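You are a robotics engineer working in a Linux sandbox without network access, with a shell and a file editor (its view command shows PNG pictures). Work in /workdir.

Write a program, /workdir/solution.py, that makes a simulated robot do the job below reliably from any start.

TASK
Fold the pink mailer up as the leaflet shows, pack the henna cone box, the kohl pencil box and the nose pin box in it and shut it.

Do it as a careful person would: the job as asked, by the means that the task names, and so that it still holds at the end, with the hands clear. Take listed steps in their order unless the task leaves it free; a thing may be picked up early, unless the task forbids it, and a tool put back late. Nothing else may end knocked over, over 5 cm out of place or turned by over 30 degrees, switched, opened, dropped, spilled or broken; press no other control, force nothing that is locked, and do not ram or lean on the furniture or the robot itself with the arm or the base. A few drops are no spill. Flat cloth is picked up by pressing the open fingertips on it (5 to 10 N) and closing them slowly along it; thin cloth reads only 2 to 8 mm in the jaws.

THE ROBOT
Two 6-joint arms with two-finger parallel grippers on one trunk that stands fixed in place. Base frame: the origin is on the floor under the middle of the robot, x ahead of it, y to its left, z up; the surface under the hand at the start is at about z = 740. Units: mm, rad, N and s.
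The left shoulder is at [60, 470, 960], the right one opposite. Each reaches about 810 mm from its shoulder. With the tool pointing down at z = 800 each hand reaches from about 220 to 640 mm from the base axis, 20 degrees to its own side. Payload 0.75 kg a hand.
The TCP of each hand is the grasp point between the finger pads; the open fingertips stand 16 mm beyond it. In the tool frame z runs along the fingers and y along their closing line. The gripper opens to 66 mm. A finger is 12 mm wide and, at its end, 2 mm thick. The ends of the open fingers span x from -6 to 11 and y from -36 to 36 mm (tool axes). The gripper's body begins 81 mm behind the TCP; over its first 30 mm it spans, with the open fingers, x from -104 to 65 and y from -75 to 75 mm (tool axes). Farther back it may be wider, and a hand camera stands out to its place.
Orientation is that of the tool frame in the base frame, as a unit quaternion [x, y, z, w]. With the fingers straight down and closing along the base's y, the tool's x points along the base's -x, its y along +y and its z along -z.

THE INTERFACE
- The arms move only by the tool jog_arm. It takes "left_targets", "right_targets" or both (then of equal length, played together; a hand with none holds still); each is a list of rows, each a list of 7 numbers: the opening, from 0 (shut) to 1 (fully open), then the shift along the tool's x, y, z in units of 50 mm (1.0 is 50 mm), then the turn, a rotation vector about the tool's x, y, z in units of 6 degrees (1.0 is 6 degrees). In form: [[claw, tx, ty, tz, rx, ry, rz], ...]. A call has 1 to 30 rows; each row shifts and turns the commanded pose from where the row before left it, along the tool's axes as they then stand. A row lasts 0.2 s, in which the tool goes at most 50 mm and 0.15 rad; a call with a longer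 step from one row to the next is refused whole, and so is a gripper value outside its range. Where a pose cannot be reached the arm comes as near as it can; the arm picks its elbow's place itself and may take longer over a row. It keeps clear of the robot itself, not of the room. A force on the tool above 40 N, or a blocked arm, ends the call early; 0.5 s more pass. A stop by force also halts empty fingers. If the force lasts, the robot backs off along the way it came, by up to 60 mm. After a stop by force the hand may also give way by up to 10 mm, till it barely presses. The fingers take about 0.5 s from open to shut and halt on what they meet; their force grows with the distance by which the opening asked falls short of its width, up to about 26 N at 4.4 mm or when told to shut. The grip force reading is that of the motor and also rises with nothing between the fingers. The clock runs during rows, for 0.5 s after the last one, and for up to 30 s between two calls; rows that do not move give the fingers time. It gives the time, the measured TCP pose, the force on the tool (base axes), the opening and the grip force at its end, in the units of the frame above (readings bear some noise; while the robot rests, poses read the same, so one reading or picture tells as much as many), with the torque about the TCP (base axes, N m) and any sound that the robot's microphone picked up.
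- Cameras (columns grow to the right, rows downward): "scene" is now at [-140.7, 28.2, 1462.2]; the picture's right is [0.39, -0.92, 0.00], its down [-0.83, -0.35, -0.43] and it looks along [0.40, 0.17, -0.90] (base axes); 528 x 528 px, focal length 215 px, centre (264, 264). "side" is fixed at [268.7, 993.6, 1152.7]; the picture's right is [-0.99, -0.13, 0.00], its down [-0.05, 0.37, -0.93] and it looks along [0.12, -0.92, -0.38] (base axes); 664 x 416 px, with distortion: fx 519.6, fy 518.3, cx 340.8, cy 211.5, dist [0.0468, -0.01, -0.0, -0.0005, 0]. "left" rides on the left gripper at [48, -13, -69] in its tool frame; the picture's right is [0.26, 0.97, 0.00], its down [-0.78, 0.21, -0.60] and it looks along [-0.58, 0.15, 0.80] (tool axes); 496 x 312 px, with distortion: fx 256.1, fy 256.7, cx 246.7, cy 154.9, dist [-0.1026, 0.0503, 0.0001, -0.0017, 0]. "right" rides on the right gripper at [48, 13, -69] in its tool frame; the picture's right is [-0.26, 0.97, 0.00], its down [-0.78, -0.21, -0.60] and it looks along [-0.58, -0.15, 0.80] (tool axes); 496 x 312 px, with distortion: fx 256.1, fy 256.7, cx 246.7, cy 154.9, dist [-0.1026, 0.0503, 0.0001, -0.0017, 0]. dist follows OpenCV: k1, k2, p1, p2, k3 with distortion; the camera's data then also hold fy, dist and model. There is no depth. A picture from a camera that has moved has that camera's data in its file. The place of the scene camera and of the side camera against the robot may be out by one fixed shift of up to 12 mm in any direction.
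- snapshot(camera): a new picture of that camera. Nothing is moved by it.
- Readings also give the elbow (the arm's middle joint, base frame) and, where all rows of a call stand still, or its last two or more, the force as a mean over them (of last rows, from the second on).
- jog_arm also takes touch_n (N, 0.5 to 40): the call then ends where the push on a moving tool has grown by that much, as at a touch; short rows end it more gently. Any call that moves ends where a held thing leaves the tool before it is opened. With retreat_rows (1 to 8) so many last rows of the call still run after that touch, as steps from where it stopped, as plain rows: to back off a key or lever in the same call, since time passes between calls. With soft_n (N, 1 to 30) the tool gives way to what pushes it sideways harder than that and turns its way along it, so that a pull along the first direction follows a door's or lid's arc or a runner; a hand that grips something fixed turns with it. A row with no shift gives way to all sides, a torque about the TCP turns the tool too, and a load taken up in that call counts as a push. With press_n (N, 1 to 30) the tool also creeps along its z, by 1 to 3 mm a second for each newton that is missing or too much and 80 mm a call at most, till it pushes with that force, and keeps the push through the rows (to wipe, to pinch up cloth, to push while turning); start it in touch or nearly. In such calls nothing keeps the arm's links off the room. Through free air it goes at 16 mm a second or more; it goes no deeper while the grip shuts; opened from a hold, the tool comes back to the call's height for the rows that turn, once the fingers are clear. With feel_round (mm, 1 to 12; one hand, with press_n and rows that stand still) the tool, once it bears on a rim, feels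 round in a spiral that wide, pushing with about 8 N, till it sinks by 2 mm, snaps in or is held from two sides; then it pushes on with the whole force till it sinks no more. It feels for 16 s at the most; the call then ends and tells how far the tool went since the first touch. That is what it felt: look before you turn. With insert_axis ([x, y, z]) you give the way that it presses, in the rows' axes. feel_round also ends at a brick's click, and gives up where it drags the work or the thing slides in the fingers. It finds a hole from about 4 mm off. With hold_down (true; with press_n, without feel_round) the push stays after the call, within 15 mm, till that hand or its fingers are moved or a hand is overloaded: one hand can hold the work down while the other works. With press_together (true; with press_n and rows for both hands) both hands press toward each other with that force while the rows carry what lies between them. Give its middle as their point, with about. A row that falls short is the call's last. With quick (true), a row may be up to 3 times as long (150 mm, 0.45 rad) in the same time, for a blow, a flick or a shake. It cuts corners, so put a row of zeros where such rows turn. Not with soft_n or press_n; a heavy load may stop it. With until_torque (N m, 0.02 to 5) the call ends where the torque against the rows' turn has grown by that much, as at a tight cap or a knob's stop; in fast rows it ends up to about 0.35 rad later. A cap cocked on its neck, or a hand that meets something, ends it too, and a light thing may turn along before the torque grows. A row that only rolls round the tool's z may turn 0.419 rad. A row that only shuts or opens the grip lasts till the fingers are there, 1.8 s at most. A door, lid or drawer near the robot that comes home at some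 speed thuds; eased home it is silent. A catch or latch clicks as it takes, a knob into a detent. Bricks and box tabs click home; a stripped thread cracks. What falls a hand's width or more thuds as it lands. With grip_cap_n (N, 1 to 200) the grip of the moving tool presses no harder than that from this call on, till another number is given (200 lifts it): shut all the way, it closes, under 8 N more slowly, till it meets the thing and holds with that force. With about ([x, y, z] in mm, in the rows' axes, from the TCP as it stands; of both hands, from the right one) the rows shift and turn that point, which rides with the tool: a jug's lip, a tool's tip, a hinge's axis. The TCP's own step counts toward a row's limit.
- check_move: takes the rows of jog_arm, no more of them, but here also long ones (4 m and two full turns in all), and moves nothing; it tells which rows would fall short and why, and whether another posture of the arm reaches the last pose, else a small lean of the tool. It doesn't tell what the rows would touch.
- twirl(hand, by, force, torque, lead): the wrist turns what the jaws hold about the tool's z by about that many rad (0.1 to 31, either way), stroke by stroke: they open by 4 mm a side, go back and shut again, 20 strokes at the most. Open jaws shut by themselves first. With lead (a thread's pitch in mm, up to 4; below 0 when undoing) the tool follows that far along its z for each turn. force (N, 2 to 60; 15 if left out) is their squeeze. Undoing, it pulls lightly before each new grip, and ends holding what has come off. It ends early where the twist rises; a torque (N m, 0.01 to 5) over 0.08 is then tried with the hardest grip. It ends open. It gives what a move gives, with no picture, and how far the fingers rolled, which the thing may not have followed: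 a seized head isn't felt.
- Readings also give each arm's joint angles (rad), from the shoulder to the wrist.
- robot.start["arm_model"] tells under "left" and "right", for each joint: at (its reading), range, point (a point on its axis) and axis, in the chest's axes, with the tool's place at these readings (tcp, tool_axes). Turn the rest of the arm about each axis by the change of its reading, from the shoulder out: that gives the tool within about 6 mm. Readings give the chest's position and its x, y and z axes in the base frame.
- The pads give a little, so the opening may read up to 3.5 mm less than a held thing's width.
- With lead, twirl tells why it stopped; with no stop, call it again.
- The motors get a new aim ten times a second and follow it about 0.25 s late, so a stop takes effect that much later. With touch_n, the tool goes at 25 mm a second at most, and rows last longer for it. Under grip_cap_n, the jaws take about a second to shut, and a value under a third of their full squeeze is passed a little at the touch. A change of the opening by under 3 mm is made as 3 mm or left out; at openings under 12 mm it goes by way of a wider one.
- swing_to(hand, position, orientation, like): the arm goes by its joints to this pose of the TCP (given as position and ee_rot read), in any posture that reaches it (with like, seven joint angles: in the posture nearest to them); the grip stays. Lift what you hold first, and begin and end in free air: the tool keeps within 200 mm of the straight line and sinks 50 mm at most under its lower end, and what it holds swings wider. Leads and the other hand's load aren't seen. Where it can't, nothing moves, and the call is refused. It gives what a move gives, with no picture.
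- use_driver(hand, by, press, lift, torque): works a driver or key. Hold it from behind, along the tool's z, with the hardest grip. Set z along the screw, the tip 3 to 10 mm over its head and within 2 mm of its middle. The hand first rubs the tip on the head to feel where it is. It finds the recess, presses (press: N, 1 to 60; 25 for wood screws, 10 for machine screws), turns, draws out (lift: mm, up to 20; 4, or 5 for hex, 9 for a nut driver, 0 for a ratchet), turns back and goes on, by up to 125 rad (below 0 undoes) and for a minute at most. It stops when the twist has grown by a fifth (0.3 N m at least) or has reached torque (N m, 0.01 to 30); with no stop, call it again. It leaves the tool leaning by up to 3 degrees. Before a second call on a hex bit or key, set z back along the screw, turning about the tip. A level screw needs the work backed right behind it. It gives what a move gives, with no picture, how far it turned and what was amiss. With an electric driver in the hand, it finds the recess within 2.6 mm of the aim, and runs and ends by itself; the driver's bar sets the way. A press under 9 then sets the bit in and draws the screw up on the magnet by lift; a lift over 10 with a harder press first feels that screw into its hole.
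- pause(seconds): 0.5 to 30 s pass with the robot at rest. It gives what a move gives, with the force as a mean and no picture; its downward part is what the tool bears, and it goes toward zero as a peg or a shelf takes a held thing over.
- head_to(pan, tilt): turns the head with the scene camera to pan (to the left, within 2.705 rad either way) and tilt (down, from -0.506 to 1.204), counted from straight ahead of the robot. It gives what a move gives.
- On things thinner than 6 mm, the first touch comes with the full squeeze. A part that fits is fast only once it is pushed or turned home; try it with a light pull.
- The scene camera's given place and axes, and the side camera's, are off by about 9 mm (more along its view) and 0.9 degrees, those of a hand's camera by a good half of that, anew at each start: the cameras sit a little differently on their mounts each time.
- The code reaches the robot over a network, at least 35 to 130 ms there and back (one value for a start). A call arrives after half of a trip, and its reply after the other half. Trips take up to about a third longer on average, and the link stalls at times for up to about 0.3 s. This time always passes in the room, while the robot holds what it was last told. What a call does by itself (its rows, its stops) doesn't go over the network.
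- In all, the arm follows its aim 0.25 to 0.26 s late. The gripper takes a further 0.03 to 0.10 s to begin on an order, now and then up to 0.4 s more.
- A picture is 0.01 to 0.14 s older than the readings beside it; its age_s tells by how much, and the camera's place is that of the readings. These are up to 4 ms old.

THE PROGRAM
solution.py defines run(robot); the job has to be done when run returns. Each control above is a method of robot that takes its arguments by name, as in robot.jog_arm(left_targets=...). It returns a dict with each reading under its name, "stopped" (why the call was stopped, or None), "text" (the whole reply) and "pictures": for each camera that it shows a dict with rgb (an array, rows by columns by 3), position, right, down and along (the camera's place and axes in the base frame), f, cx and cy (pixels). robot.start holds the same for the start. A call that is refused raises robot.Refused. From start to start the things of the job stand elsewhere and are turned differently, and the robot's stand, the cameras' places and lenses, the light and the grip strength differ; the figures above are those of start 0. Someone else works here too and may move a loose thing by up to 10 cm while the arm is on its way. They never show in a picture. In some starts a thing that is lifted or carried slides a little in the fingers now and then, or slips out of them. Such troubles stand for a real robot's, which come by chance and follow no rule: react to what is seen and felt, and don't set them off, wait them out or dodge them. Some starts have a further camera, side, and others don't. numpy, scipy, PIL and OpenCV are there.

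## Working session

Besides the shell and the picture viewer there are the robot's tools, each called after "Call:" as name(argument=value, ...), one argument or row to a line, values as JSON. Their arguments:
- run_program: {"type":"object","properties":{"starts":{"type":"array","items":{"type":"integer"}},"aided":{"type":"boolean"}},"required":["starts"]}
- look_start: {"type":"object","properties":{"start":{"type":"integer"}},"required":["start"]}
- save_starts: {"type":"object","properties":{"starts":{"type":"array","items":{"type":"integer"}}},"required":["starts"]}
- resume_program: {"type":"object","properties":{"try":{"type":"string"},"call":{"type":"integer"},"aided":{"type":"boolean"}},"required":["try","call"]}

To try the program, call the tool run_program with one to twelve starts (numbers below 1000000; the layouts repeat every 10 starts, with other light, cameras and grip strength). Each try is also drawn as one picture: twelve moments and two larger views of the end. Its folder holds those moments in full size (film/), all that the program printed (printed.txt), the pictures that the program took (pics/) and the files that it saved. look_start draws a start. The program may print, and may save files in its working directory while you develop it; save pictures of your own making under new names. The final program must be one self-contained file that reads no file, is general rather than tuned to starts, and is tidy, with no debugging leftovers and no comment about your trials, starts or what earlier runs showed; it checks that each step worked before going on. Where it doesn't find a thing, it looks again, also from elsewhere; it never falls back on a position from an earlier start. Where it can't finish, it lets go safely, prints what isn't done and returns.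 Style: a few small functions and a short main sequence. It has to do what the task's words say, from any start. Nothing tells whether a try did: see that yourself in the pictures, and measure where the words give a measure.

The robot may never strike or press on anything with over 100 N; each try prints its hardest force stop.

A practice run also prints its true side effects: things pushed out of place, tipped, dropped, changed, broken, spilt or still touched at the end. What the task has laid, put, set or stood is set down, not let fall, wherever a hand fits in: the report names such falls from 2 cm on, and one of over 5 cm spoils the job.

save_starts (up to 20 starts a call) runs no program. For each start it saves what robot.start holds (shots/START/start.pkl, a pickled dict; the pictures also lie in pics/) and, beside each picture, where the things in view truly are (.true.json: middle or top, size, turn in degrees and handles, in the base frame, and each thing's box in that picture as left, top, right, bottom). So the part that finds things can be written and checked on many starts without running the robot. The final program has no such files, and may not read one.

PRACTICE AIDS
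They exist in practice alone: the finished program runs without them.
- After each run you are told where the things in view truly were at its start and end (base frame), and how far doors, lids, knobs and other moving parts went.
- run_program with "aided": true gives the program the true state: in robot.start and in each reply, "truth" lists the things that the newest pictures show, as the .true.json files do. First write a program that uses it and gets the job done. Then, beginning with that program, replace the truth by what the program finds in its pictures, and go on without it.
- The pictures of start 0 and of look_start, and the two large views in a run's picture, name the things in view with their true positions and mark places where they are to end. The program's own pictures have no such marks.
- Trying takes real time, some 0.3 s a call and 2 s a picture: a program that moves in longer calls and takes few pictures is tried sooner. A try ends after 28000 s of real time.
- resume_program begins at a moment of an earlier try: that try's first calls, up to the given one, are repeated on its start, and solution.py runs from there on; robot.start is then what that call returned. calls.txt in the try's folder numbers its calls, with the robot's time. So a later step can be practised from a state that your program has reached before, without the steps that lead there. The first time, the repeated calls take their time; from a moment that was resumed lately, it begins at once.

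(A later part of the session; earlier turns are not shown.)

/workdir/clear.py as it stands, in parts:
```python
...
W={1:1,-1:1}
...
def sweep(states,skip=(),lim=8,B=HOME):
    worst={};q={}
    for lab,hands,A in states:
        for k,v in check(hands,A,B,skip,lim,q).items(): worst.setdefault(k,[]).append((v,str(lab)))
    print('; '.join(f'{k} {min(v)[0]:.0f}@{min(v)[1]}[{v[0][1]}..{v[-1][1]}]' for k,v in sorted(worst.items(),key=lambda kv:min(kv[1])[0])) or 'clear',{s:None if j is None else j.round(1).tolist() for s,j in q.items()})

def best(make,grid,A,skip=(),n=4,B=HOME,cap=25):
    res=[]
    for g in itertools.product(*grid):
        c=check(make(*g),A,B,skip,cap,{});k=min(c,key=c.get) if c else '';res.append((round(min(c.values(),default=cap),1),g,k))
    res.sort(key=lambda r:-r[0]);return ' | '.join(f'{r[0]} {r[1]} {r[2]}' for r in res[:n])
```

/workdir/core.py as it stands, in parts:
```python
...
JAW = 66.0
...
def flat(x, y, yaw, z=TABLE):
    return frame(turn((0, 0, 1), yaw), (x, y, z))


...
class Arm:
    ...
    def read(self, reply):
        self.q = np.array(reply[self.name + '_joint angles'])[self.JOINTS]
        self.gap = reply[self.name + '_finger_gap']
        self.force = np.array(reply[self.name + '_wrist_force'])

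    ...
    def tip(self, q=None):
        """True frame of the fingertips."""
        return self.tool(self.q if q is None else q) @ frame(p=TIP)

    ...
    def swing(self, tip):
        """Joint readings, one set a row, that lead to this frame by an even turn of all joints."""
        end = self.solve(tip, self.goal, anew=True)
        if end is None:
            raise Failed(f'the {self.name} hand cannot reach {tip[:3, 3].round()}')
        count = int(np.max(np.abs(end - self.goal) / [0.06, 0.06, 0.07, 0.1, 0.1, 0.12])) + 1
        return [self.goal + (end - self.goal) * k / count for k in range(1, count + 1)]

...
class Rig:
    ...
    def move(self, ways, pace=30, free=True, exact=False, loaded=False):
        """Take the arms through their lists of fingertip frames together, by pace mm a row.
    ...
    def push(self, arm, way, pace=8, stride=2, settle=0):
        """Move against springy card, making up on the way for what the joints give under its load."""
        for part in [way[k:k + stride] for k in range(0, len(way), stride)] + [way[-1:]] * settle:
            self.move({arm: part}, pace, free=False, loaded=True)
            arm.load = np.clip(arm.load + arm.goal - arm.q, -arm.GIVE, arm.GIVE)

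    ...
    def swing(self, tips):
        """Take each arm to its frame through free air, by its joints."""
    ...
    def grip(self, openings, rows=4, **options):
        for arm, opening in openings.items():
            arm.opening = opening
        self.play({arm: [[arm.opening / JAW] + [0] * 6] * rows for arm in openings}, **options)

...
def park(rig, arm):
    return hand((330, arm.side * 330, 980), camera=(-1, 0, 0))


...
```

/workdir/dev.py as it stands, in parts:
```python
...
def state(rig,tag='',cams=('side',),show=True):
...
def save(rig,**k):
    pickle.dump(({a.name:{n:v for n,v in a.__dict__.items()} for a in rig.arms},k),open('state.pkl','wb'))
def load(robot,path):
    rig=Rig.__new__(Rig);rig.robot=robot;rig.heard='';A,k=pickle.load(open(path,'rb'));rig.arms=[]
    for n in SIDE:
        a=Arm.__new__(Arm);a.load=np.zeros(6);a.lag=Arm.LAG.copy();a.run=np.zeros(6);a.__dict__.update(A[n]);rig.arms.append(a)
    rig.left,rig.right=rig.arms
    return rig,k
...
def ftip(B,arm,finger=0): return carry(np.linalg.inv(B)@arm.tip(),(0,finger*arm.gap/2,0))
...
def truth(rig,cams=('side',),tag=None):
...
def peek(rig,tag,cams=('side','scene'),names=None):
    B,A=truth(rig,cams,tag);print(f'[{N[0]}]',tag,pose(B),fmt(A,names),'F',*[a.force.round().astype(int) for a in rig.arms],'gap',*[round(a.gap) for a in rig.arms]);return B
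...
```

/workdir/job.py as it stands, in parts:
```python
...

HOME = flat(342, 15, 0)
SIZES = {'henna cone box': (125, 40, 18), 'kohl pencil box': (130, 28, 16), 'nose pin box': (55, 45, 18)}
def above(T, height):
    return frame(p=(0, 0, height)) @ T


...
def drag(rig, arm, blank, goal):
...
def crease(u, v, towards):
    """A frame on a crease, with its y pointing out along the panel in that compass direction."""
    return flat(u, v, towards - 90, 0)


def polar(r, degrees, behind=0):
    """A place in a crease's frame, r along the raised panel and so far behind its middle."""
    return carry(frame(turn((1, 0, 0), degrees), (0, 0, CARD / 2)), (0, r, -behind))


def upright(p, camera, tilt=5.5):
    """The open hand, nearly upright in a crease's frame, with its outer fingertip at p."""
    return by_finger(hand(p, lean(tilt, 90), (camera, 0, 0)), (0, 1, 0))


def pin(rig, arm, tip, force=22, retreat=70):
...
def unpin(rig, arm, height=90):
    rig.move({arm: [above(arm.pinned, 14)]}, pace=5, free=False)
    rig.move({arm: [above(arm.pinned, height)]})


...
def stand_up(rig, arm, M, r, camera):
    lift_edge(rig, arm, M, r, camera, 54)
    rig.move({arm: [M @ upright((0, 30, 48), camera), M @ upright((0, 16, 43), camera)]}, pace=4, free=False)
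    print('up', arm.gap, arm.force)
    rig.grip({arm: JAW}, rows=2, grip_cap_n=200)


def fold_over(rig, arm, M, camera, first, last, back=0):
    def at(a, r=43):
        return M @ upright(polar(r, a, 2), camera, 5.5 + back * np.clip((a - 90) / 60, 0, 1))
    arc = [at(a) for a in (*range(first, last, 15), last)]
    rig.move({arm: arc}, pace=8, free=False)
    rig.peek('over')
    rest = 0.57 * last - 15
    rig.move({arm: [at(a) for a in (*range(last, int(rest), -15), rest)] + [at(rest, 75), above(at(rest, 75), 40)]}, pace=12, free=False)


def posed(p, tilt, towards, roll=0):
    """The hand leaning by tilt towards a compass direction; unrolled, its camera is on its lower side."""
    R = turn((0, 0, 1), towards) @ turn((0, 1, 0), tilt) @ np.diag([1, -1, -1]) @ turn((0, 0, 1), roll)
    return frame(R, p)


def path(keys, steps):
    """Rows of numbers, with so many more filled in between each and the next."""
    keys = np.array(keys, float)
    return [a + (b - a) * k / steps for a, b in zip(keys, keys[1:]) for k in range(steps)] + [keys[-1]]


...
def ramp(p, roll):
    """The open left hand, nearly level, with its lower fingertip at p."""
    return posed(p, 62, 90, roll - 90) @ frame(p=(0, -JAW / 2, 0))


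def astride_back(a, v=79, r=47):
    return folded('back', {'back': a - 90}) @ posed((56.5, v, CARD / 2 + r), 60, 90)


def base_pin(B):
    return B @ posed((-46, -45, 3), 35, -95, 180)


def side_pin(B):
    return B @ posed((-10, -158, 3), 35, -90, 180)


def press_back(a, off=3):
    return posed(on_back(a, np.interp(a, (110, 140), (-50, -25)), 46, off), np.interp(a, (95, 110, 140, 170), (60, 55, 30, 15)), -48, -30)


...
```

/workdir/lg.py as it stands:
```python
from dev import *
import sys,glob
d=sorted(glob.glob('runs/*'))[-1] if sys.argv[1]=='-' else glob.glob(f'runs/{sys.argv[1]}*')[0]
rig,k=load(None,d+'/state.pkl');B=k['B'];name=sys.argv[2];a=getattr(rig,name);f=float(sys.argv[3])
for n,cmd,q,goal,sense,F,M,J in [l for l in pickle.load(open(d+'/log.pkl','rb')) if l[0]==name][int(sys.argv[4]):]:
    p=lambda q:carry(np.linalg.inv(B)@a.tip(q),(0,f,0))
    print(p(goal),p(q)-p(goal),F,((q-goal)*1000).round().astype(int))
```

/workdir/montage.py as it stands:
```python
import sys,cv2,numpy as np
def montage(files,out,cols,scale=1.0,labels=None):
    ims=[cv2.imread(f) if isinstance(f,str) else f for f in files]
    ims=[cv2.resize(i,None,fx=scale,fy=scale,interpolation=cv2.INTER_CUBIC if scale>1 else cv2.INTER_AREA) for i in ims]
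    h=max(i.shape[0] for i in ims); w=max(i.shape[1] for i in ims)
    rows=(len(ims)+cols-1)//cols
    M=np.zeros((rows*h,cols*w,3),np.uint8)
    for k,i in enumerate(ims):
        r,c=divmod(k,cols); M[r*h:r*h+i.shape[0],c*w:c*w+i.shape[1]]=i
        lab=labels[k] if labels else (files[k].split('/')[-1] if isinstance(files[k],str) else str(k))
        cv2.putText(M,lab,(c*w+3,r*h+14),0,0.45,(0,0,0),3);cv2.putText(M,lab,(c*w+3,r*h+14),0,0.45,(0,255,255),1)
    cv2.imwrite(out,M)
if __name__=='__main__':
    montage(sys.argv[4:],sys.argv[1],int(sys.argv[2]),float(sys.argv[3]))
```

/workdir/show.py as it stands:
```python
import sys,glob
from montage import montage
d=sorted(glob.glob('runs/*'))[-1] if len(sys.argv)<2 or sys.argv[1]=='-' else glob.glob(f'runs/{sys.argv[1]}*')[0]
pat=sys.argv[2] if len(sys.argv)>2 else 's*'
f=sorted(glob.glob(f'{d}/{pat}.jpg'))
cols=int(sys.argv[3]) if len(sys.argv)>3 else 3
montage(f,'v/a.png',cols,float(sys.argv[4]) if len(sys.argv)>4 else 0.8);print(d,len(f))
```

```bash
cd /workdir
cat > t7.py <<'E'
from clear import *
B=flat(370,15,0)
def at(M,a,cam,r=43): return M @ upright(polar(r, a, 2), cam, 5.5)
for v0,cam in ((22,-1),(-22,-1),(22,1)):
  M=B@crease(-56.5,v0,180)
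  for pn in (B@posed((85,-55,3),35,-90,180),B@posed((85,-45,3),35,-90,0),B@posed((95,-40,3),35,-70,90)):
    sweep([('lift',{1:(M@upright((0,66,0),cam),66),-1:(pn,66)},{})]+[(a,{1:(at(M,a,cam),66),-1:(pn,66)},{'front':a}) for a in (70,90,120,150)],skip=('tip','fin'),B=B,lim=15)
print('base pin')
W[1]=-1
print(best(lambda u,v,t,az,roll:{1:(B@astride_back(96),3),-1:(B@posed((u,v,3),t,az,roll),66)},[(-25,-15),(-45,),(20,35),(-90,-105,-120),(90,-90,180,0)],{'back':102,'front':84},skip=('tip','Lfin','fin+/base','fin-/base','Lrail/Lw'),n=8,B=B))
sweep([(a,{1:(B@astride_back(a,r=44),3)},{'back':a,'front':84}) for a in (96,110,125)],skip=('tip','Lfin'),B=B)
sweep([(v,{1:(B @ ramp((104, v, w), 0),66)},{'front':84}) for v, w in ((175, 50), (165, 8), (160, 2.5), (130, 2.5), (105, 2.5), (92, 6), (80, 10))],skip=('tip','Lfin'),B=B)
sweep([(a,{-1:(B@press_back(a),0)},{'back':a,'front':84}) for a in (150,140,125,110,95)],skip=('tip','fin'),B=B)
E
time python t7.py
```

```text
Ltip+/table -0@lift[lift..lift] {1: [1.0, 0.8, 1.2, -0.1, 1.0, 2.6], -1: [0.7, 0.9, 1.4, 0.8, 0.7, 1.6]}
hands -7@120[90..150]; Ltip+/table -0@lift[lift..lift] {1: [1.0, 0.8, 1.2, -0.1, 1.0, 2.6], -1: [0.7, 0.9, 1.3, 0.8, 0.7, -1.5]}
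Rtip-/table -17@120[lift..150]; Rfin-/table -11@120[lift..150]; Ltip+/table -0@lift[lift..lift]; hands 13@150[150..150] {1: [1.0, 0.8, 1.2, -0.1, 1.0, 2.6], -1: [0.6, 1.1, 1.0, 0.7, 1.0, -0.1]}
hands -2@150[120..150]; Ltip+/table -0@lift[lift..lift] {1: [1.0, 1.0, 1.0, -0.1, 1.2, 2.6], -1: [0.7, 0.9, 1.4, 0.8, 0.7, 1.6]}
hands -23@120[70..150]; Ltip+/table -0@lift[lift..lift] {1: [1.0, 1.0, 1.0, -0.1, 1.2, 2.6], -1: [0.7, 0.9, 1.3, 0.8, 0.7, -1.5]}
hands -23@150[90..150]; Rtip-/table -17@120[lift..150]; Rfin-/table -11@120[lift..150]; Ltip+/table -0@lift[lift..lift] {1: [1.0, 1.0, 1.0, -0.1, 1.2, 2.6], -1: [0.6, 1.1, 1.0, 0.7, 1.0, -0.1]}
Ltip-/table -0@lift[lift..lift]; hands 12@150[150..150] {1: [1.0, 0.8, 1.2, -0.1, 1.1, -0.6], -1: [0.7, 0.9, 1.4, 0.8, 0.7, 1.6]}
hands -13@120[70..150]; Ltip-/table -0@lift[lift..lift] {1: [1.0, 0.8, 1.2, -0.1, 1.1, -0.6], -1: [0.7, 0.9, 1.3, 0.8, 0.7, -1.5]}
Rtip-/table -17@120[lift..150]; Rfin-/table -11@120[lift..150]; Ltip-/table -0@lift[lift..lift]; hands 7@150[150..150] {1: [1.0, 0.8, 1.2, -0.1, 1.1, -0.6], -1: [0.6, 1.1, 1.0, 0.7, 1.0, -0.1]}
base pin
0.0 (-25, -45, 20, -90, 180) Rfin-/front | 0.0 (-25, -45, 20, -90, 0) Rfin+/front | 0.0 (-25, -45, 20, -105, 180) Rfin-/front | 0.0 (-25, -45, 20, -105, 0) Rfin+/front | 0.0 (-25, -45, 20, -120, 0) Rfin+/front | 0.0 (-25, -45, 35, -90, 180) Rfin-/front | 0.0 (-25, -45, 35, -90, 0) Rfin+/front | 0.0 (-25, -45, 35, -105, 180) Rfin-/front
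Lrail/Lfe 1@125[125..125]; Lrail/Lw 7@96[96..125] {1: [0.6, 0.7, 2.1, -0.8, -0.9, -0.4]}
Lrail/table 6@105[160..105] {1: [0.4, 0.9, 1.6, -1.6, -0.9, 2.4]}
clear {-1: [0.5, 1.2, 0.8, 1.0, 1.5, -2.6]}
real	0m4.345s
user	0m4.328s
sys	0m0.091s
```

```bash
cd /workdir && python - <<'E'
s=open('job.py').read()
s=s.replace("HOME = flat(342, 15, 0)","HOME = flat(370, 15, 0)")
s=s.replace("return B @ posed((-46, -45, 3), 35, -95, 180)","return B @ posed((-12, -45, 3), 15, 180, 180)")
s=s.replace("""def side_pin(B):
    return B @ posed((-10, -158, 3), 35, -90, 180)
""","""def fold_front(rig, B):
    L, R = rig.arms
    M = B @ crease(-56.5, 22, 180)
    stand_up(rig, L, M, 63.1, 1)
    rig.peek('stood')
    fold_over(rig, L, M, 1, 95, 152)
""")
s=s.replace("""    rig.move({arm: arc}, pace=8, free=False)
    rig.peek('over')
    rest = 0.57 * last - 15
""","""    rig.push(arm, arc, settle=1)
    rig.peek('over')
    rest = 75
""")
open('job.py','w').write(s)
E
cat > t7.py <<'E'
from clear import *
B=flat(370,15,0)
W[1]=-1
print(best(lambda u,v,t,az,roll:{1:(B@astride_back(96),3),-1:(B@posed((u,v,3),t,az,roll),66)},[(-20,-10),(-45,),(10,15,20),(180,),(180,0)],{'back':102,'front':84},skip=('tip','Lfin','fin+/base','fin-/base','fin+/table','fin-/table','fin+/Ro','fin-/Ro','Lrail/Lw'),n=8,B=B))
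sweep([(0,{-1:(base_pin(B),66)},{'back':102,'front':84})],B=B,skip=('tip',),lim=20)
E
python t7.py
cat > solution.py <<'E'
import sys; sys.path.insert(0,'/workdir')
from dev import *
from job import *
def run(robot):
    rig,k=load(robot,'/workdir/runs/025_start16/state.pkl');L,R=rig.arms;B,D=k['B'],k['D']
    try:
        drag(rig,L,B,HOME)
        B=D@rig.peek('dragged')
        rig.swing({L:park(rig,L)})
        pin(rig,R,B@posed((85,-55,3),35,-90,180))
        B=D@rig.peek('pinned')
        fold_front(rig,B)
        unpin(rig,R)
        B=D@rig.peek('front')
    finally: save(rig,B=B,D=D)
E
```

```text
6.9 (-10, -45, 15, 180, 180) Rcam/lid | 3.5 (-20, -45, 10, 180, 180) Rfin+/front | 2.6 (-10, -45, 20, 180, 180) Rfin+/front | 0.2 (-10, -45, 10, 180, 0) Rd405/lid | 0.0 (-20, -45, 10, 180, 0) Rd405/lid | 0.0 (-20, -45, 15, 180, 180) Rfin+/front | 0.0 (-20, -45, 15, 180, 0) Rd405/lid | 0.0 (-20, -45, 20, 180, 180) Rfin+/front
Rfin+/front 6@0[0..0]; Rfin+/Rfe 6@0[0..0]; Rfin-/front 6@0[0..0]; Rfin+/base 8@0[0..0]; Rfin-/base 8@0[0..0]; Rcam/lid 9@0[0..0]; Rfin+/Ro 17@0[0..0]; Rcam/Rw 19@0[0..0]; Rrail/front 20@0[0..0] {-1: [1.1, 0.8, 1.4, -0.3, 0.8, -1.9]}
```

Call:
resume_program(
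  try="025_start16",
  call=51,
  aided=true,
)

```text
start 16: the program ran to its end; ended at 186 s after 41 calls; force stops 0; side effects: none; picture: runs/030_start16/film.png
truly, at the start (base frame, mm): pink mailer middle [330.0, 42.0, 741.0], turned -94.0 degrees; henna cone box middle [614.0, 385.0, 749.0], turned -178.0 degrees; pink mailer inside top [334.0, 42.0, 743.0], turned -94.0 degrees; kohl pencil box middle [559.0, -178.0, 748.0], turned -93.0 degrees; nose pin box middle [668.0, -114.0, 749.0], turned 90.0 degrees; pink mailer left outer wall middle [339.0, 172.0, 741.0], turned to -0.0 degrees (shut 90.0, open 0.0); pink mailer left wall top middle [341.0, 207.0, 741.0], turned to 0.0 degrees (shut 90.0, open 0.0); pink mailer left front ear middle [252.0, 168.0, 741.0], turned to -0.0 degrees (shut 90.0, open 0.0); pink mailer left inner wall middle [343.0, 241.0, 741.0], turned to 0.0 degrees (shut 90.0, open 0.0); pink mailer left back ear middle [424.0, 157.0, 741.0], turned to 0.0 degrees (shut 90.0, open 0.0); pink mailer front wall middle [243.0, 48.0, 741.0], turned to -0.0 degrees (shut 90.0, open 0.0); pink mailer right outer wall middle [322.0, -87.0, 741.0], turned to -0.0 degrees (shut 90.0, open 0.0); pink mailer right front ear middle [236.0, -72.0, 741.0], turned to -0.0 degrees (shut 90.0, open 0.0); pink mailer right wall top middle [320.0, -122.0, 741.0], turned to 0.0 degrees (shut 90.0, open 0.0); pink mailer right inner wall middle [317.0, -156.0, 741.0], turned to 0.0 degrees (shut 90.0, open 0.0); pink mailer back wall middle [418.0, 37.0, 741.0], turned to -0.0 degrees (shut 90.0, open 0.0)
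truly, at the end (base frame, mm): pink mailer middle [363.0, 15.0, 742.0], turned -91.0 degrees; henna cone box middle [614.0, 385.0, 749.0], turned -178.0 degrees; pink mailer inside top [367.0, 15.0, 743.0], turned -91.0 degrees; kohl pencil box middle [272.0, -388.0, 748.0], turned 90.0 degrees; nose pin box middle [668.0, -114.0, 749.0], turned 90.0 degrees; pink mailer right back ear middle [447.0, -107.0, 742.0], turned to 0.1 degrees (shut 90.0, open 0.0); pink mailer back wall middle [451.0, 13.0, 742.0], turned to 0.1 degrees (shut 90.0, open 0.0); pink mailer front wall middle [275.0, 17.0, 742.0], turned to -0.4 degrees (shut 90.0, open 0.0); pink mailer right lid wing middle [535.0, -99.0, 742.0], turned to 0.1 degrees (shut 90.0, open 0.0); pink mailer lid middle [537.0, 11.0, 742.0], turned to 0.0 degrees (shut 90.0, open 0.0); pink mailer right outer wall middle [360.0, -115.0, 742.0], turned to 0.0 degrees (shut 90.0, open 0.0); pink mailer right wall top middle [359.0, -150.0, 742.0], turned to -0.0 degrees (shut 90.0, open 0.0); pink mailer left front ear middle [279.0, 137.0, 742.0], turned to -0.0 degrees (shut 90.0, open 0.0); pink mailer left outer wall middle [366.0, 145.0, 742.0], turned to 0.0 degrees (shut 90.0, open 0.0); pink mailer right inner wall middle [358.0, -184.0, 742.0], turned to -0.0 degrees (shut 90.0, open 0.0); pink mailer right front ear middle [273.0, -103.0, 742.0], turned to -0.0 degrees (shut 90.0, open 0.0)
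truly, parts that move: pink mailer left outer wall turns from 90 (shut) to 0 (open) degrees: -0 at the start, -0 to 0.1 on the way, 0 at the end; pink mailer left wall top turns from 90 (shut) to 0 (open) degrees: 0 at the start, 0 to 0 on the way, -0 at the end; pink mailer left front ear turns from 90 (shut) to 0 (open) degrees: -0 at the start, -0.1 to -0 on the way, -0 at the end; pink mailer left inner wall turns from 90 (shut) to 0 (open) degrees: 0 at the start, 0 to 0 on the way, -0 at the end; pink mailer left back ear turns from 90 (shut) to 0 (open) degrees: 0 at the start, 0 to 0 on the way, 0 at the end; pink mailer front wall turns from 90 (shut) to 0 (open) degrees: -0 at the start, -0.8 to 1.9 on the way, -0.4 at the end; pink mailer right outer wall turns from 90 (shut) to 0 (open) degrees: -0 at the start, -0 to 0.3 on the way, 0 at the end; pink mailer right front ear turns from 90 (shut) to 0 (open) degrees: -0 at the start, -0.1 to -0 on the way, -0 at the end
press [ 4.1 -5.5 15.7]
dragged [-8.1  3.5 15.1] [-6.2 28.3  6.7]
[1] dragged [366.4  17.4  -2. ]  F [ 0 -1 -2] [-1  0 -3] gap 66 44
pin [ 5.6  4.6 21.4] [ 0.5 -1.   2. ]
[2] pinned [365.3  16.2  -1.5]  F [ 4 -2  0] [ 6  5 21] gap 66 66
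edge 1 36.0
up 0.0 [-3.2  5.4  1.3]
[3] stood [365.6  16.1  -1.6] front=-1 F [-1  1  0] [ 4  3 19] gap 66 66
[4] over [365.6  16.   -1.6] front=-1 F [-4  5  1] [ 5  3 20] gap 66 66
[5] front [362.7  15.   -1.3]  F [ 0  0 -3] [ 2  2 -1] gap 66 66
```

```bash
cd /workdir && python lg.py - left -33 -16 | head -9; cut -c1-150 runs/030_start16/calls.txt | sed -n 18,32p; python show.py - 's00[23]*' 2 1
```

```text
[-34.7 281.9 240. ] [ 0.3 -3.3  1.7] [ 3.5 -2.4  1.1] [ 5  0 -5  7  0 12]
[-34.7 281.9 240. ] [ 0.1 -1.6  1.5] [ 4.4 -1.9  0.5] [ 5  0 -5  0  3  5]
[-119.9   23.9   90. ] [-0.7  0.3  0.5] [-2.6  5.3 -0.1] [ 2 -5  7 -3 -5  9]
[-119.9   23.9    7. ] [-2.6  1.8 -0.8] [ 1.1 -1.   1.2] [ 4 -3  9 -2  0 10]
[-119.9   23.8    1. ] [-3.3  3.6 -0.9] [-2.2  4.3  5.3] [ 4 -3 11 -2  5  8]
[-119.9   23.8    1. ] [-10.    1.9  -2.6] [-6.9  8.1  7.7] [14  2  9 12  7 -8]
[-119.8   23.9    2. ] [-11.5   1.5  -2.6] [-5.  -3.4 -2.8] [16  2  9 15  9 -4]
[-122.1   23.9   11.9] [-10.8   2.   -5.4] [-7.7  4.6 -4.2] [14 13 -1 17 16 -9]
[-96.9  23.8  53. ] [ 1.5 -0.3  5. ] [ 1.8 -1.8 -1.4] [ -4 -10  -1   5   4  -9]
18 34.6 s snapshot
19 39.6 s jog_arm
20 39.7 s snapshot
21 43.7 s jog_arm
22 43.7 s snapshot
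23 50.3 s jog_arm
24 51.3 s jog_arm
25 51.4 s snapshot
26 54.8 s jog_arm
27 54.8 s snapshot
28 57.8 s jog_arm
29 63.2 s jog_arm
30 67.6 s jog_arm
31 69.8 s jog_arm
32 72.3 s jog_arm
runs/030_start16 2
```

View /workdir/runs/030_start16/film.png

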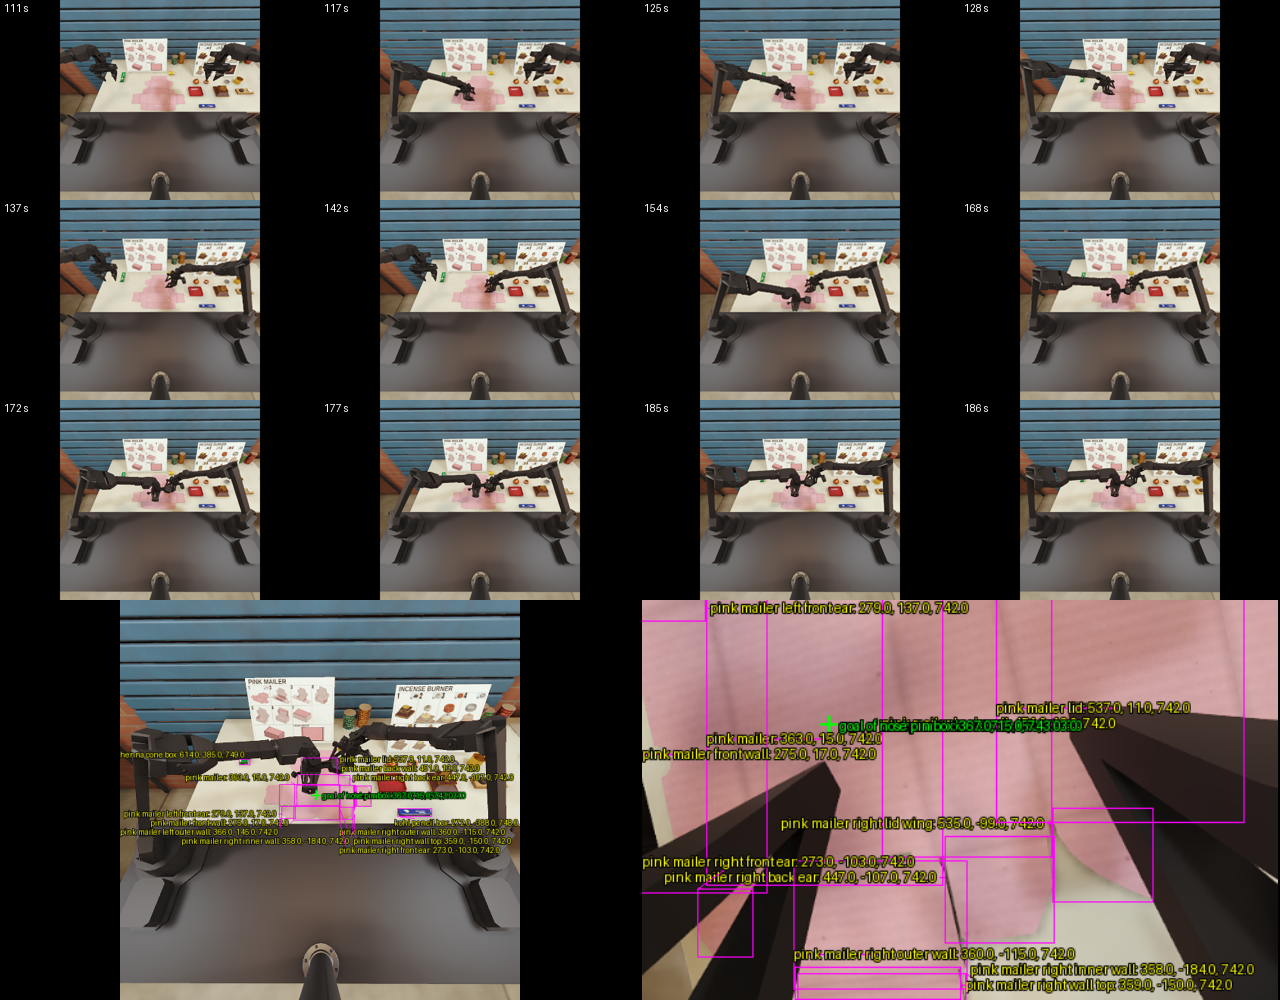

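```bash
cd /workdir && cat > t7.py <<'E'
from clear import *
B=flat(368,15,0)
def at(M,a,cam,r=43): return M @ upright(polar(r, a, 2), cam, 5.5)
for v0,cam in ((25,-1),):
  M=B@crease(-56.5,v0,180)
  for pn in (B@posed((52,-55,3),35,-90,180),B@posed((52,-60,3),35,-75,180),B@posed((52,-55,3),45,-80,180)):
    sweep([('lift',{1:(M@upright((0,66,0),cam),66),-1:(pn,66)},{})]+[(a,{1:(at(M,a,cam),66),-1:(pn,66)},{'front':a}) for a in (70,90,120,150)],skip=('tip','Lfin','/base'),B=B,lim=25)
E
python t7.py
sed -i 's/crease(-56.5, 22, 180)/crease(-56.5, 25, 180)/; s/stand_up(rig, L, M, 63.1, 1)/stand_up(rig, L, M, 63.1, -1)/; s/fold_over(rig, L, M, 1, 95, 152)/fold_over(rig, L, M, -1, 95, 152)/' job.py
sed -i 's/posed((85,-55,3),35,-90,180)/posed((52,-55,3),40,-80,180)/' solution.py
```

```text
Ltip+/table -0@lift[lift..lift]; Rfin-/front 1@150[120..150]; Rfin-/Rfe 1@150[120..150]; Rfin+/back 3@120[lift..150]; hands 6@150[120..150]; Rrail/Rfe 10@120[120..120]; Lrail/plate 16@lift[lift..lift]; Rfin+/Rbe 19@120[lift..150]; Rfin-/Ro 21@120[lift..150]; Rrail/front 22@120[120..120]; Rd405/Ri 23@120[lift..150] {1: [1.0, 0.8, 1.3, -0.1, 1.0, 2.6], -1: [0.7, 0.8, 1.5, 0.9, 0.6, 1.5]}
Ltip+/table -0@lift[lift..lift]; Rfin+/back 3@120[lift..150]; hands 9@150[150..150]; Rfin-/front 11@150[150..150]; Rfin-/Ro 12@120[lift..150]; Rfin-/Rfe 13@150[150..150]; Lrail/plate 16@lift[lift..lift]; Rfin+/Rbe 21@120[lift..150]; Rfin+/lid 22@120[lift..150] {1: [1.0, 0.8, 1.3, -0.1, 1.0, 2.6], -1: [0.7, 0.9, 1.4, 0.8, 0.8, 1.4]}
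Rd405/table -2@120[lift..150]; Rtip+/table -0@120[lift..150]; Rtip-/table -0@120[lift..150]; Ltip+/table -0@lift[lift..lift]; Rfin+/back 1@120[lift..150]; Rd405/Ri 6@120[lift..150]; Rfin-/front 8@150[120..150]; Rfin-/Rfe 8@150[150..150]; Rfin-/Ro 11@120[lift..150]; Rfin+/Rbe 15@120[lift..150]; Lrail/plate 16@lift[lift..lift]; Rfin+/lid 18@120[lift..150]; Rrail/Rfe 21@120[120..150]; Rfin+/Rw 21@120[lift..150]; hands 22@150[150..150] {1: [1.0, 0.8, 1.3, -0.1, 1.0, 2.6], -1: [0.6, 0.9, 1.5, 1.2, 0.8, 1.1]}
```

Call:
resume_program(
  try="025_start16",
  call=51,
  aided=true,
)

```text
start 16: the program ran to its end; ended at 189 s after 42 calls; force stops 0; side effects: none; picture: runs/031_start16/film.png
truly, at the start (base frame, mm): pink mailer middle [330.0, 42.0, 741.0], turned -94.0 degrees; henna cone box middle [614.0, 385.0, 749.0], turned -178.0 degrees; pink mailer inside top [334.0, 42.0, 743.0], turned -94.0 degrees; kohl pencil box middle [559.0, -178.0, 748.0], turned -93.0 degrees; nose pin box middle [668.0, -114.0, 749.0], turned 90.0 degrees; pink mailer left outer wall middle [339.0, 172.0, 741.0], turned to -0.0 degrees (shut 90.0, open 0.0); pink mailer left wall top middle [341.0, 207.0, 741.0], turned to 0.0 degrees (shut 90.0, open 0.0); pink mailer left front ear middle [252.0, 168.0, 741.0], turned to -0.0 degrees (shut 90.0, open 0.0); pink mailer left inner wall middle [343.0, 241.0, 741.0], turned to 0.0 degrees (shut 90.0, open 0.0); pink mailer left back ear middle [424.0, 157.0, 741.0], turned to 0.0 degrees (shut 90.0, open 0.0); pink mailer front wall middle [243.0, 48.0, 741.0], turned to -0.0 degrees (shut 90.0, open 0.0); pink mailer right outer wall middle [322.0, -87.0, 741.0], turned to -0.0 degrees (shut 90.0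, open 0.0); pink mailer right front ear middle [236.0, -72.0, 741.0], turned to -0.0 degrees (shut 90.0, open 0.0); pink mailer right wall top middle [320.0, -122.0, 741.0], turned to 0.0 degrees (shut 90.0, open 0.0); pink mailer right inner wall middle [317.0, -156.0, 741.0], turned to 0.0 degrees (shut 90.0, open 0.0); pink mailer back wall middle [418.0, 37.0, 741.0], turned to -0.0 degrees (shut 90.0, open 0.0)
truly, at the end (base frame, mm): pink mailer middle [364.0, 16.0, 742.0], turned -92.0 degrees; henna cone box middle [614.0, 385.0, 749.0], turned -178.0 degrees; pink mailer inside top [368.0, 16.0, 743.0], turned -92.0 degrees; kohl pencil box middle [272.0, -388.0, 748.0], turned 90.0 degrees; nose pin box middle [668.0, -114.0, 749.0], turned 90.0 degrees; pink mailer right back ear middle [447.0, -107.0, 742.0], turned to 0.0 degrees (shut 90.0, open 0.0); pink mailer back wall middle [452.0, 13.0, 741.0], turned to -0.0 degrees (shut 90.0, open 0.0); pink mailer right outer wall middle [360.0, -114.0, 742.0], turned to 0.0 degrees (shut 90.0, open 0.0); pink mailer front wall middle [276.0, 19.0, 742.0], turned to 0.0 degrees (shut 90.0, open 0.0); pink mailer right wall top middle [358.0, -149.0, 742.0], turned to -0.0 degrees (shut 90.0, open 0.0); pink mailer right lid wing middle [535.0, -100.0, 742.0], turned to 0.0 degrees (shut 90.0, open 0.0); pink mailer left front ear middle [281.0, 138.0, 742.0], turned to 0.0 degrees (shut 90.0, open 0.0); pink mailer lid middle [538.0, 10.0, 742.0], turned to 0.0 degrees (shut 90.0, open 0.0); pink mailer left outer wall middle [368.0, 146.0, 742.0], turned to 0.0 degrees (shut 90.0, open 0.0); pink mailer right inner wall middle [357.0, -183.0, 742.0], turned to -0.0 degrees (shut 90.0, open 0.0); pink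 mailer right front ear middle [273.0, -101.0, 742.0], turned to 0.0 degrees (shut 90.0, open 0.0)
truly, parts that move: pink mailer left outer wall turns from 90 (shut) to 0 (open) degrees: -0 at the start, -0 to -0 on the way, 0 at the end; pink mailer left wall top turns from 90 (shut) to 0 (open) degrees: 0 at the start, 0 to 0 on the way, -0 at the end; pink mailer left front ear turns from 90 (shut) to 0 (open) degrees: -0 at the start, -0 to -0 on the way, 0 at the end; pink mailer left inner wall turns from 90 (shut) to 0 (open) degrees: 0 at the start, 0 to 0 on the way, -0 at the end; pink mailer left back ear turns from 90 (shut) to 0 (open) degrees: 0 at the start, 0 to 0 on the way, 0 at the end; pink mailer front wall turns from 90 (shut) to 0 (open) degrees: -0 at the start, -0 to 7.3 on the way, 0 at the end; pink mailer right outer wall turns from 90 (shut) to 0 (open) degrees: -0 at the start, -0 to 0.1 on the way, 0 at the end; pink mailer right front ear turns from 90 (shut) to 0 (open) degrees: -0 at the start, -0 to -0 on the way, 0 at the end
press [ 3.3 -2.7 13.7]
dragged [-7.6  4.1 14.4] [-6.8 27.6  6.6]
[1] dragged [366.4  18.   -2. ]  F [ 0  0 -2] [ 0  0 -3] gap 66 44
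pin [ 6.9  5.4 22.7] [0.1 0.6 2.6]
[2] pinned [366.3  18.1  -2.1]  F [ 3 -1  0] [ 7  5 23] gap 66 66
edge 0 35.7
up 0.0 [-2.6  4.6  1.2]
[3] stood [366.7  18.   -2.3]  F [-1  1 -1] [ 3  2 24] gap 66 66
[4] over [366.8  18.   -2.4]  F [-1  2  1] [ 3  2 24] gap 66 66
[5] front [364.   15.8  -1.9]  F [ 0  0 -2] [ 0  0 -3] gap 66 66
```

```bash
cd /workdir && python lg.py - left -33 -16 | head -10; python lg.py 029 left -33 0 | head -8; python - <<'E'
import pickle,glob
from dev import *
import json
print(open('runs/031_start16/calls.txt').read()[-900:])
E
grep -n "grip" runs/019_start16/printed.txt | head; cat runs/019_start16/printed.txt | head -40
```

```text
[-39.1 280.6 240. ] [ 0.6 -1.8  2.6] [ 4.1 -1.6  0.5] [ 7 -2 -7 -3  3 10]
[-54.6  27.6  96.3] [ 1.7 -1.9  0.1] [-2.4  5.4  0. ] [  0   6 -10  -3   1   2]
[-54.6  27.6  13.3] [-2.   0.5  1.6] [ 1.1 -1.   1.3] [ 5 -6  7 -4  0 10]
[-54.6  27.6   7.4] [-2.5  1.8 -0.9] [-1.8  3.6  3.9] [ 5 -1  7 -5  2  8]
[-54.6  27.6   6.3] [-2.5  1.7  0.1] [-2.6  4.8  6.8] [ 5 -3  7 -5  4  7]
[-54.6  27.6   6.3] [-7.5  0.2 -1.8] [-6.8  5.   9.7] [12  0  7  6  6 -5]
[-54.5  27.6   8.4] [-10.4   0.6  -3.8] [-4.8 -2.2 -2.6] [17  4  6  7 12  0]
[-56.8  27.6  18.2] [-8.9  0.8 -6.2] [-7.1  3.1 -5. ] [13 11  2 12  8  1]
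[-31.6  27.5  59.3] [ 0.8 -0.4  3. ] [ 0.2 -0.1 -2.4] [-1 -5 -1 -1  2  0]
[-4.5 27.4 49.3] [-0.9  0.9 -0.4] [-2.6  4.6  1.2] [ 1 -3  8 -1 -6  8]
[-13.3 270.1 240. ] [-0.1  0.1  1.9] [ 4.2 -2.5  1. ] [ 1 -6  0 -1  1  7]
[101.8  79.7  96.3] [-0.  -0.4 -0.6] [-3.9  4.3  1. ] [ 1  2 -1  1  0  6]
[101.8  79.7  13.3] [-1.  -0.5 -1.3] [ 1.4 -1.1  2. ] [ 1  1  5  6 -6  3]
[101.9  79.6   7.4] [-0.6 -0.6  1. ] [0.6 0.9 5.4] [ 1 -5  6  5 -5  4]
[101.9  79.6   7.4] [-0.1  4.1 -0.7] [-2.8  5.7 10.6] [-3 -4  8 -8  2 11]
[101.9  79.6   8.4] [-0.5  8.6 -2.5] [ 4.5  2.2 -2.4] [-10  -2  10  -9   9  -5]
[101.7  82.   16.6] [ 2.3  9.9 -4.7] [ 0.5  5.6 -3.7] [-14   4   7 -14   3   2]
[101.9  76.9  32.3] [ 1.7  9.3 -1.3] [-2.6  7.5 -0.2] [-13  -5  11 -12   5  -1]
6.3 s jog_arm
48 107.2 s jog_arm
49 111.4 s jog_arm
50 111.5 s snapshot
51 111.5 s snapshot
52 112.3 s jog_arm
53 116.5 s jog_arm
54 117.4 s jog_arm
55 118.2 s jog_arm
56 119.0 s jog_arm
57 123.0 s jog_arm
58 126.0 s jog_arm
59 128.4 s jog_arm
60 129.4 s jog_arm
61 129.5 s snapshot
62 129.6 s snapshot
63 133.8 s jog_arm
64 134.7 s jog_arm
65 138.1 s jog_arm
66 139.3 s jog_arm
67 143.3 s jog_arm
68 143.3 s snapshot
69 143.4 s snapshot
70 144.2 s jog_arm
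71 148.8 s jog_arm
72 149.9 s jog_arm
73 151.1 s jog_arm
74 151.8 s jog_arm
75 157.8 s jog_arm
76 160.8 s jog_arm
77 163.7 s jog_arm
78 170.3 s jog_arm
79 173.3 s jog_arm
80 175.5 s jog_arm
81 175.6 s snapshot
82 175.6 s snapshot
83 177.2 s jog_arm
84 178.6 s jog_arm
85 179.6 s jog_arm
86 180.3 s jog_arm
87 180.4 s snapshot
88 180.4 s snapshot
89 184.0 s jog_arm
90 187.4 s jog_arm
91 188.6 s jog_arm
92 188.6 s snapshot
93 188.8 s snapshot

pin [ 33.9 -39.7   6.8] [-32.1 -39.1   6.6] [ 2.3  3.6 22.8]
('inner', 1) [330.2  42.   -3.9] tilt 6 cap 5 push 0 pace 1.5
 down -0.2 [-0.4, 2.8, 0.6] [-1.7  2.8 11.2] on [-1.1, 3.0, 0.3] [-1.8  6.9 20.4] 60.2
   [-2.4, -2.1, 1.0] [ 4.4 -2.7] 0.0   [-1.6, -2.4, 2.5] [ 4.1 -4.5] 0.0   [-2.0, -2.6, 9.5] [ 7.1 -2.8] 1.5
('inner', 1) [330.2  42.   -3.9] tilt 6 cap 0 push 7 pace 1.5
 down 1.0 [0.4, 3.0, 0.4] [0.3 0.3 5.7] on [0.8, -2.3, 1.0] [-3.   7.   0.5] 66.0
   [0.8, -2.3, 1.0] [6.7 1. ] 1.2   [1.0, -2.7, 4.1] [ 4.7 -3.5] 1.2   [0.8, -3.5, 9.8] [ 5.7 -3.6] 2.2
('inner', 1) [330.2  42.   -3.9] tilt 25 cap 0 push 7 pace 1.5
 down 1.0 [2.1, 4.0, 1.4] [-6.8  6.8 11.4] on [3.2, 3.5, 1.5] [-8.  19.8 19.8] 66.0
   [2.5, -3.0, 1.1] [5.4 3.4] 1.1   [3.7, -3.4, 3.4] [ 4.9 -3.7] 1.1   [2.3, -3.4, 8.9] [ 4.1 -2.9] 1.8
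('inner', 1) [330.2  42.   -3.9] tilt 45 cap 0 push 7 pace 1.5
 down 1.0 [3.0, 3.3, 2.9] [-7.3  4.2 11.2] on [4.0, -5.9, 3.3] [-1.4  1.6 -1.3] 66.0
   [4.9, -6.5, 3.7] [ 1.7 -1.7] 1.2   [0.6, -6.5, 4.7] [-1.2 -5.1] 1.2   [0.7, -7.2, 10.5] [-1.  -4.4] 1.6
('inner', 1) [330.2  42.   -3.9] tilt 60 cap 0 push 7 pace 1.5
 down 1.0 [2.8, 3.7, 3.0] [-6.   3.7 12.8] on [5.4, -5.8, 3.5] [-0.1  1.6 -1.7] 66.0
   [5.4, -5.8, 3.5] [ 0.9 -2.5] 1.2   [0.7, -6.8, 3.6] [ 0.3 -5.5] 1.2   [0.7, -6.8, 9.5] [-0.5 -4.1] 1.2
('back ear', 1) [330.2  42.   -3.9] tilt 6 cap 5 push 0 pace 1.5
 down 1.0 [-5.4, 4.1, 0.4] [-8.9  7.2 10.4] on [-1.6, -2.6, 0.3] [-4.   7.2  9. ] 46.9
   [-0.7, -3.4, 0.7] [ 4.4 -2.6] 0.4   [-0.2, -4.1, 1.7] [ 3.5 -4. ] 1.0   [-0.7, -4.9, 9.7] [ 3.3 -1.9] 10.0
('back ear', 1) [330.5  41.   -4.3] tilt 6 cap 0 push 7 pace 1.5
 down -0.2 [-0.3, 3.8, 0.4] [-2.6  2.7  5.9] on [1.7, -2.5, 1.1] [-3.7  7.2  3.1] 66.0
   [1.3, -2.5, 1.1] [ 4.7 -3.5] 1.1   [2.7, -3.4, 2.4] [ 4.  -3.7] 2.5   [2.7, -3.6, 11.0] [ 2.3 -4.5] 11.3
('back ear', 1) [331.   40.8  -4.6] tilt 25 cap 0 push 7 pace 1.5
 down 1.0 [2.2, 3.0, 1.6] [-7.5  5.   4.7] on [0.4, -2.0, 1.2] [-5.1  6.1  3.3] 66.0
   [0.4, -2.0, 1.2] [7.6 3.5] -0.0   [1.0, -3.2, 2.6] [ 5.  -3.1] 0.8   [1.1, -3.2, 8.4] [-0.3 -3.4] 8.1
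('back ear', 1) [331.5  40.2  -4.9] tilt 45 cap 0 push 7 pace 1.5
 down 1.0 [3.1, 3.4, 2.8] [-4.   3.5  4.7] on [5.7, -2.3, 1.8] [-3.8  5.9  4.5] 66.0
   [5.7, -2.3, 1.8] [6.2 4.4] -0.0   [1.1, -2.5, 3.1] [ 1.8 -3.2] 0.0   [-1.5, -7.1, 10.5] [-1.3 -3.9] -0.0
('back ear', 1) [331.5  40.2  -4.9] tilt 60 cap 0 push 7 pace 1.5
 down 1.0 [4.7, 5.8, 3.3] [-6.6  4.1  7.5] on [7.1, -1.0, 3.0] [-3.3  7.7  7.5] 65.3
   [7.4, -0.8, 2.7] [6.7 7.7] -0.0   [0.8, -2.8, 2.9] [ 2.8 -3.3] 0.0   [1.2, -3.2, 9.7] [ 1.1 -3.5] 5.7
```

```bash
cd /workdir && cat > solution.py <<'E'
import sys; sys.path.insert(0,'/workdir')
from dev import *
from job import *
def run(robot):
    rig,k=load(robot,'/workdir/runs/031_start16/state.pkl');L,R=rig.arms;B,D=k['B'],k['D']
    try:
        rig.move({L:[above(L.tip(),40)]})
        pin(rig,R,B@posed((45,-55,3),40,-80,180))
        B=D@rig.peek('pinned')
        M=B@crease(-56.5,25,180);r=63.1
        at=lambda v,w:M@upright((0,v,w),-1)
        for cap,pace in ((5,1.5),(8,1.5)):
            rig.grip({L: JAW}, rows=3, grip_cap_n=200)
            rig.move({L:[at(r+3,70),at(r+3,7)]})
            for w in (1, 0, -1, -2):
                rig.move({L: [at(r + 3, w)]}, pace=2, free=False)
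                if L.force[2] > 4.5: break
            rig.grip({L: 0}, rows=3, grip_cap_n=cap)
            rig.move({L: [at(r + 3, 2)]}, pace=1.5, free=False)
            for a in (3,6,9,12,15,21,27,36,45,54):
                rig.move({L: [at(*polar(r, a)[1:] + (6, 0.5))]}, pace=pace, free=False)
                _,A=truth(rig);f=ftip(M,L,1)
                e=polar(r,A['front'],1.5)
                print(a,'front',A['front'],'back',A.get('back'),'tip-corner',(f-e)[1:],'gap',L.gap,L.force,rig.reply['left_grip_force'])
                if L.gap<3: break
            else: break
    finally: save(rig,B=B,D=D)
E
```

```text
(no output)
```

Call:
resume_program(
  try="031_start16",
  call=93,
  aided=true,
)

```text
start 16: the program ran to its end; ended at 242 s after 41 calls; force stops 0; side effects: eid box is still touched; eid box back is still touched; picture: runs/032_start16/film.png
truly, at the start (base frame, mm): pink mailer middle [330.0, 42.0, 741.0], turned -94.0 degrees; henna cone box middle [614.0, 385.0, 749.0], turned -178.0 degrees; pink mailer inside top [334.0, 42.0, 743.0], turned -94.0 degrees; kohl pencil box middle [559.0, -178.0, 748.0], turned -93.0 degrees; nose pin box middle [668.0, -114.0, 749.0], turned 90.0 degrees; pink mailer left outer wall middle [339.0, 172.0, 741.0], turned to -0.0 degrees (shut 90.0, open 0.0); pink mailer left wall top middle [341.0, 207.0, 741.0], turned to 0.0 degrees (shut 90.0, open 0.0); pink mailer left front ear middle [252.0, 168.0, 741.0], turned to -0.0 degrees (shut 90.0, open 0.0); pink mailer left inner wall middle [343.0, 241.0, 741.0], turned to 0.0 degrees (shut 90.0, open 0.0); pink mailer left back ear middle [424.0, 157.0, 741.0], turned to 0.0 degrees (shut 90.0, open 0.0); pink mailer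 front wall middle [243.0, 48.0, 741.0], turned to -0.0 degrees (shut 90.0, open 0.0); pink mailer right outer wall middle [322.0, -87.0, 741.0], turned to -0.0 degrees (shut 90.0, open 0.0); pink mailer right front ear middle [236.0, -72.0, 741.0], turned to -0.0 degrees (shut 90.0, open 0.0); pink mailer right wall top middle [320.0, -122.0, 741.0], turned to 0.0 degrees (shut 90.0, open 0.0); pink mailer right inner wall middle [317.0, -156.0, 741.0], turned to 0.0 degrees (shut 90.0, open 0.0); pink mailer back wall middle [418.0, 37.0, 741.0], turned to -0.0 degrees (shut 90.0, open 0.0)
truly, at the end (base frame, mm): pink mailer middle [372.0, 13.0, 741.0], turned -94.0 degrees; henna cone box middle [614.0, 385.0, 749.0], turned -178.0 degrees; pink mailer inside top [376.0, 13.0, 743.0], turned -94.0 degrees; kohl pencil box middle [272.0, -388.0, 748.0], turned 90.0 degrees; nose pin box middle [668.0, -114.0, 749.0], turned 90.0 degrees; pink mailer front wall middle [284.0, 20.0, 742.0], turned to -0.0 degrees (shut 90.0, open 0.0); pink mailer right back ear middle [449.0, -112.0, 742.0], turned to 0.1 degrees (shut 90.0, open 0.0); pink mailer back wall middle [460.0, 7.0, 741.0], turned to -0.0 degrees (shut 90.0, open 0.0); pink mailer right outer wall middle [362.0, -116.0, 742.0], turned to 0.0 degrees (shut 90.0, open 0.0); pink mailer left front ear middle [294.0, 139.0, 742.0], turned to 0.0 degrees (shut 90.0, open 0.0); pink mailer right wall top middle [360.0, -151.0, 742.0], turned to -0.0 degrees (shut 90.0, open 0.0); pink mailer right lid wing middle [538.0, -109.0, 742.0], turned to 0.0 degrees (shut 90.0, open 0.0); pink mailer right inner wall middle [357.0, -185.0, 742.0], turned to -0.0 degrees (shut 90.0, open 0.0); pink mailer right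 front ear middle [277.0, -100.0, 742.0], turned to 0.0 degrees (shut 90.0, open 0.0); pink mailer lid middle [546.0, 1.0, 742.0], turned to 0.0 degrees (shut 90.0, open 0.0); pink mailer left outer wall middle [381.0, 143.0, 742.0], turned to 0.0 degrees (shut 90.0, open 0.0)
truly, parts that move: pink mailer left outer wall turns from 90 (shut) to 0 (open) degrees: -0 at the start, -0 to -0 on the way, 0 at the end; pink mailer left wall top turns from 90 (shut) to 0 (open) degrees: 0 at the start, 0 to 0 on the way, -0 at the end; pink mailer left front ear turns from 90 (shut) to 0 (open) degrees: -0 at the start, -0 to -0 on the way, 0 at the end; pink mailer left inner wall turns from 90 (shut) to 0 (open) degrees: 0 at the start, 0 to 0 on the way, -0 at the end; pink mailer left back ear turns from 90 (shut) to 0 (open) degrees: 0 at the start, 0 to 0 on the way, 0 at the end; pink mailer front wall turns from 90 (shut) to 0 (open) degrees: -0 at the start, -0 to 12 on the way, -0 at the end; pink mailer right outer wall turns from 90 (shut) to 0 (open) degrees: -0 at the start, -0 to 0.1 on the way, 0 at the end; pink mailer right front ear turns from 90 (shut) to 0 (open) degrees: -0 at the start, -0 to -0 on the way, 0 at the end
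pin [ 4.   5.4 22. ] [-0.4  0.6  2.4]
[1] pinned [363.7  15.2  -1.9]  F [ 1  0 -2] [ 4  5 22] gap 66 66
3 front 3.0 back -0.0 tip-corner [-2.6 -0.1] gap 33.3 [-2.4 -2.7 -3.4] 3.2
6 front 4.7 back -0.0 tip-corner [-2.2 -0.5] gap 30.3 [-6.9  3.7 -4.3] 3.1
9 front 6.8 back -0.0 tip-corner [-2.1  0.5] gap 30.3 [-6.5  2.4 -4.6] 3.9
12 front 9.5 back -0.0 tip-corner [-2.7  0.3] gap 30.3 [-6.7  3.3 -5. ] 3.1
15 front 12.0 back -0.0 tip-corner [-2.7 -0.4] gap 30.3 [-7.1  2.4 -4.7] 4.0
21 front 0.0 back -0.0 tip-corner [-33.8  31.4] gap 0.0 [ 0.1 -0.3 -2.2] 0.0
3 front 2.6 back -0.0 tip-corner [-3.1  0.2] gap 25.8 [-5.9 -2.2 -3.7] 4.2
6 front 4.7 back -0.0 tip-corner [-5.1 -0. ] gap 18.0 [-9.3  2.3 -4.9] 4.9
9 front 7.4 back -0.0 tip-corner [-6.8  0.4] gap 14.3 [-9.3  1.  -5.2] 4.6
12 front 10.1 back -0.0 tip-corner [-8.3  0.4] gap 9.9 [-11.8   5.   -3.2] 8.4
15 front -0.0 back -0.0 tip-corner [-30.8  22.7] gap 0.0 [ 0.7  0.3 -2.6] 0.1
```

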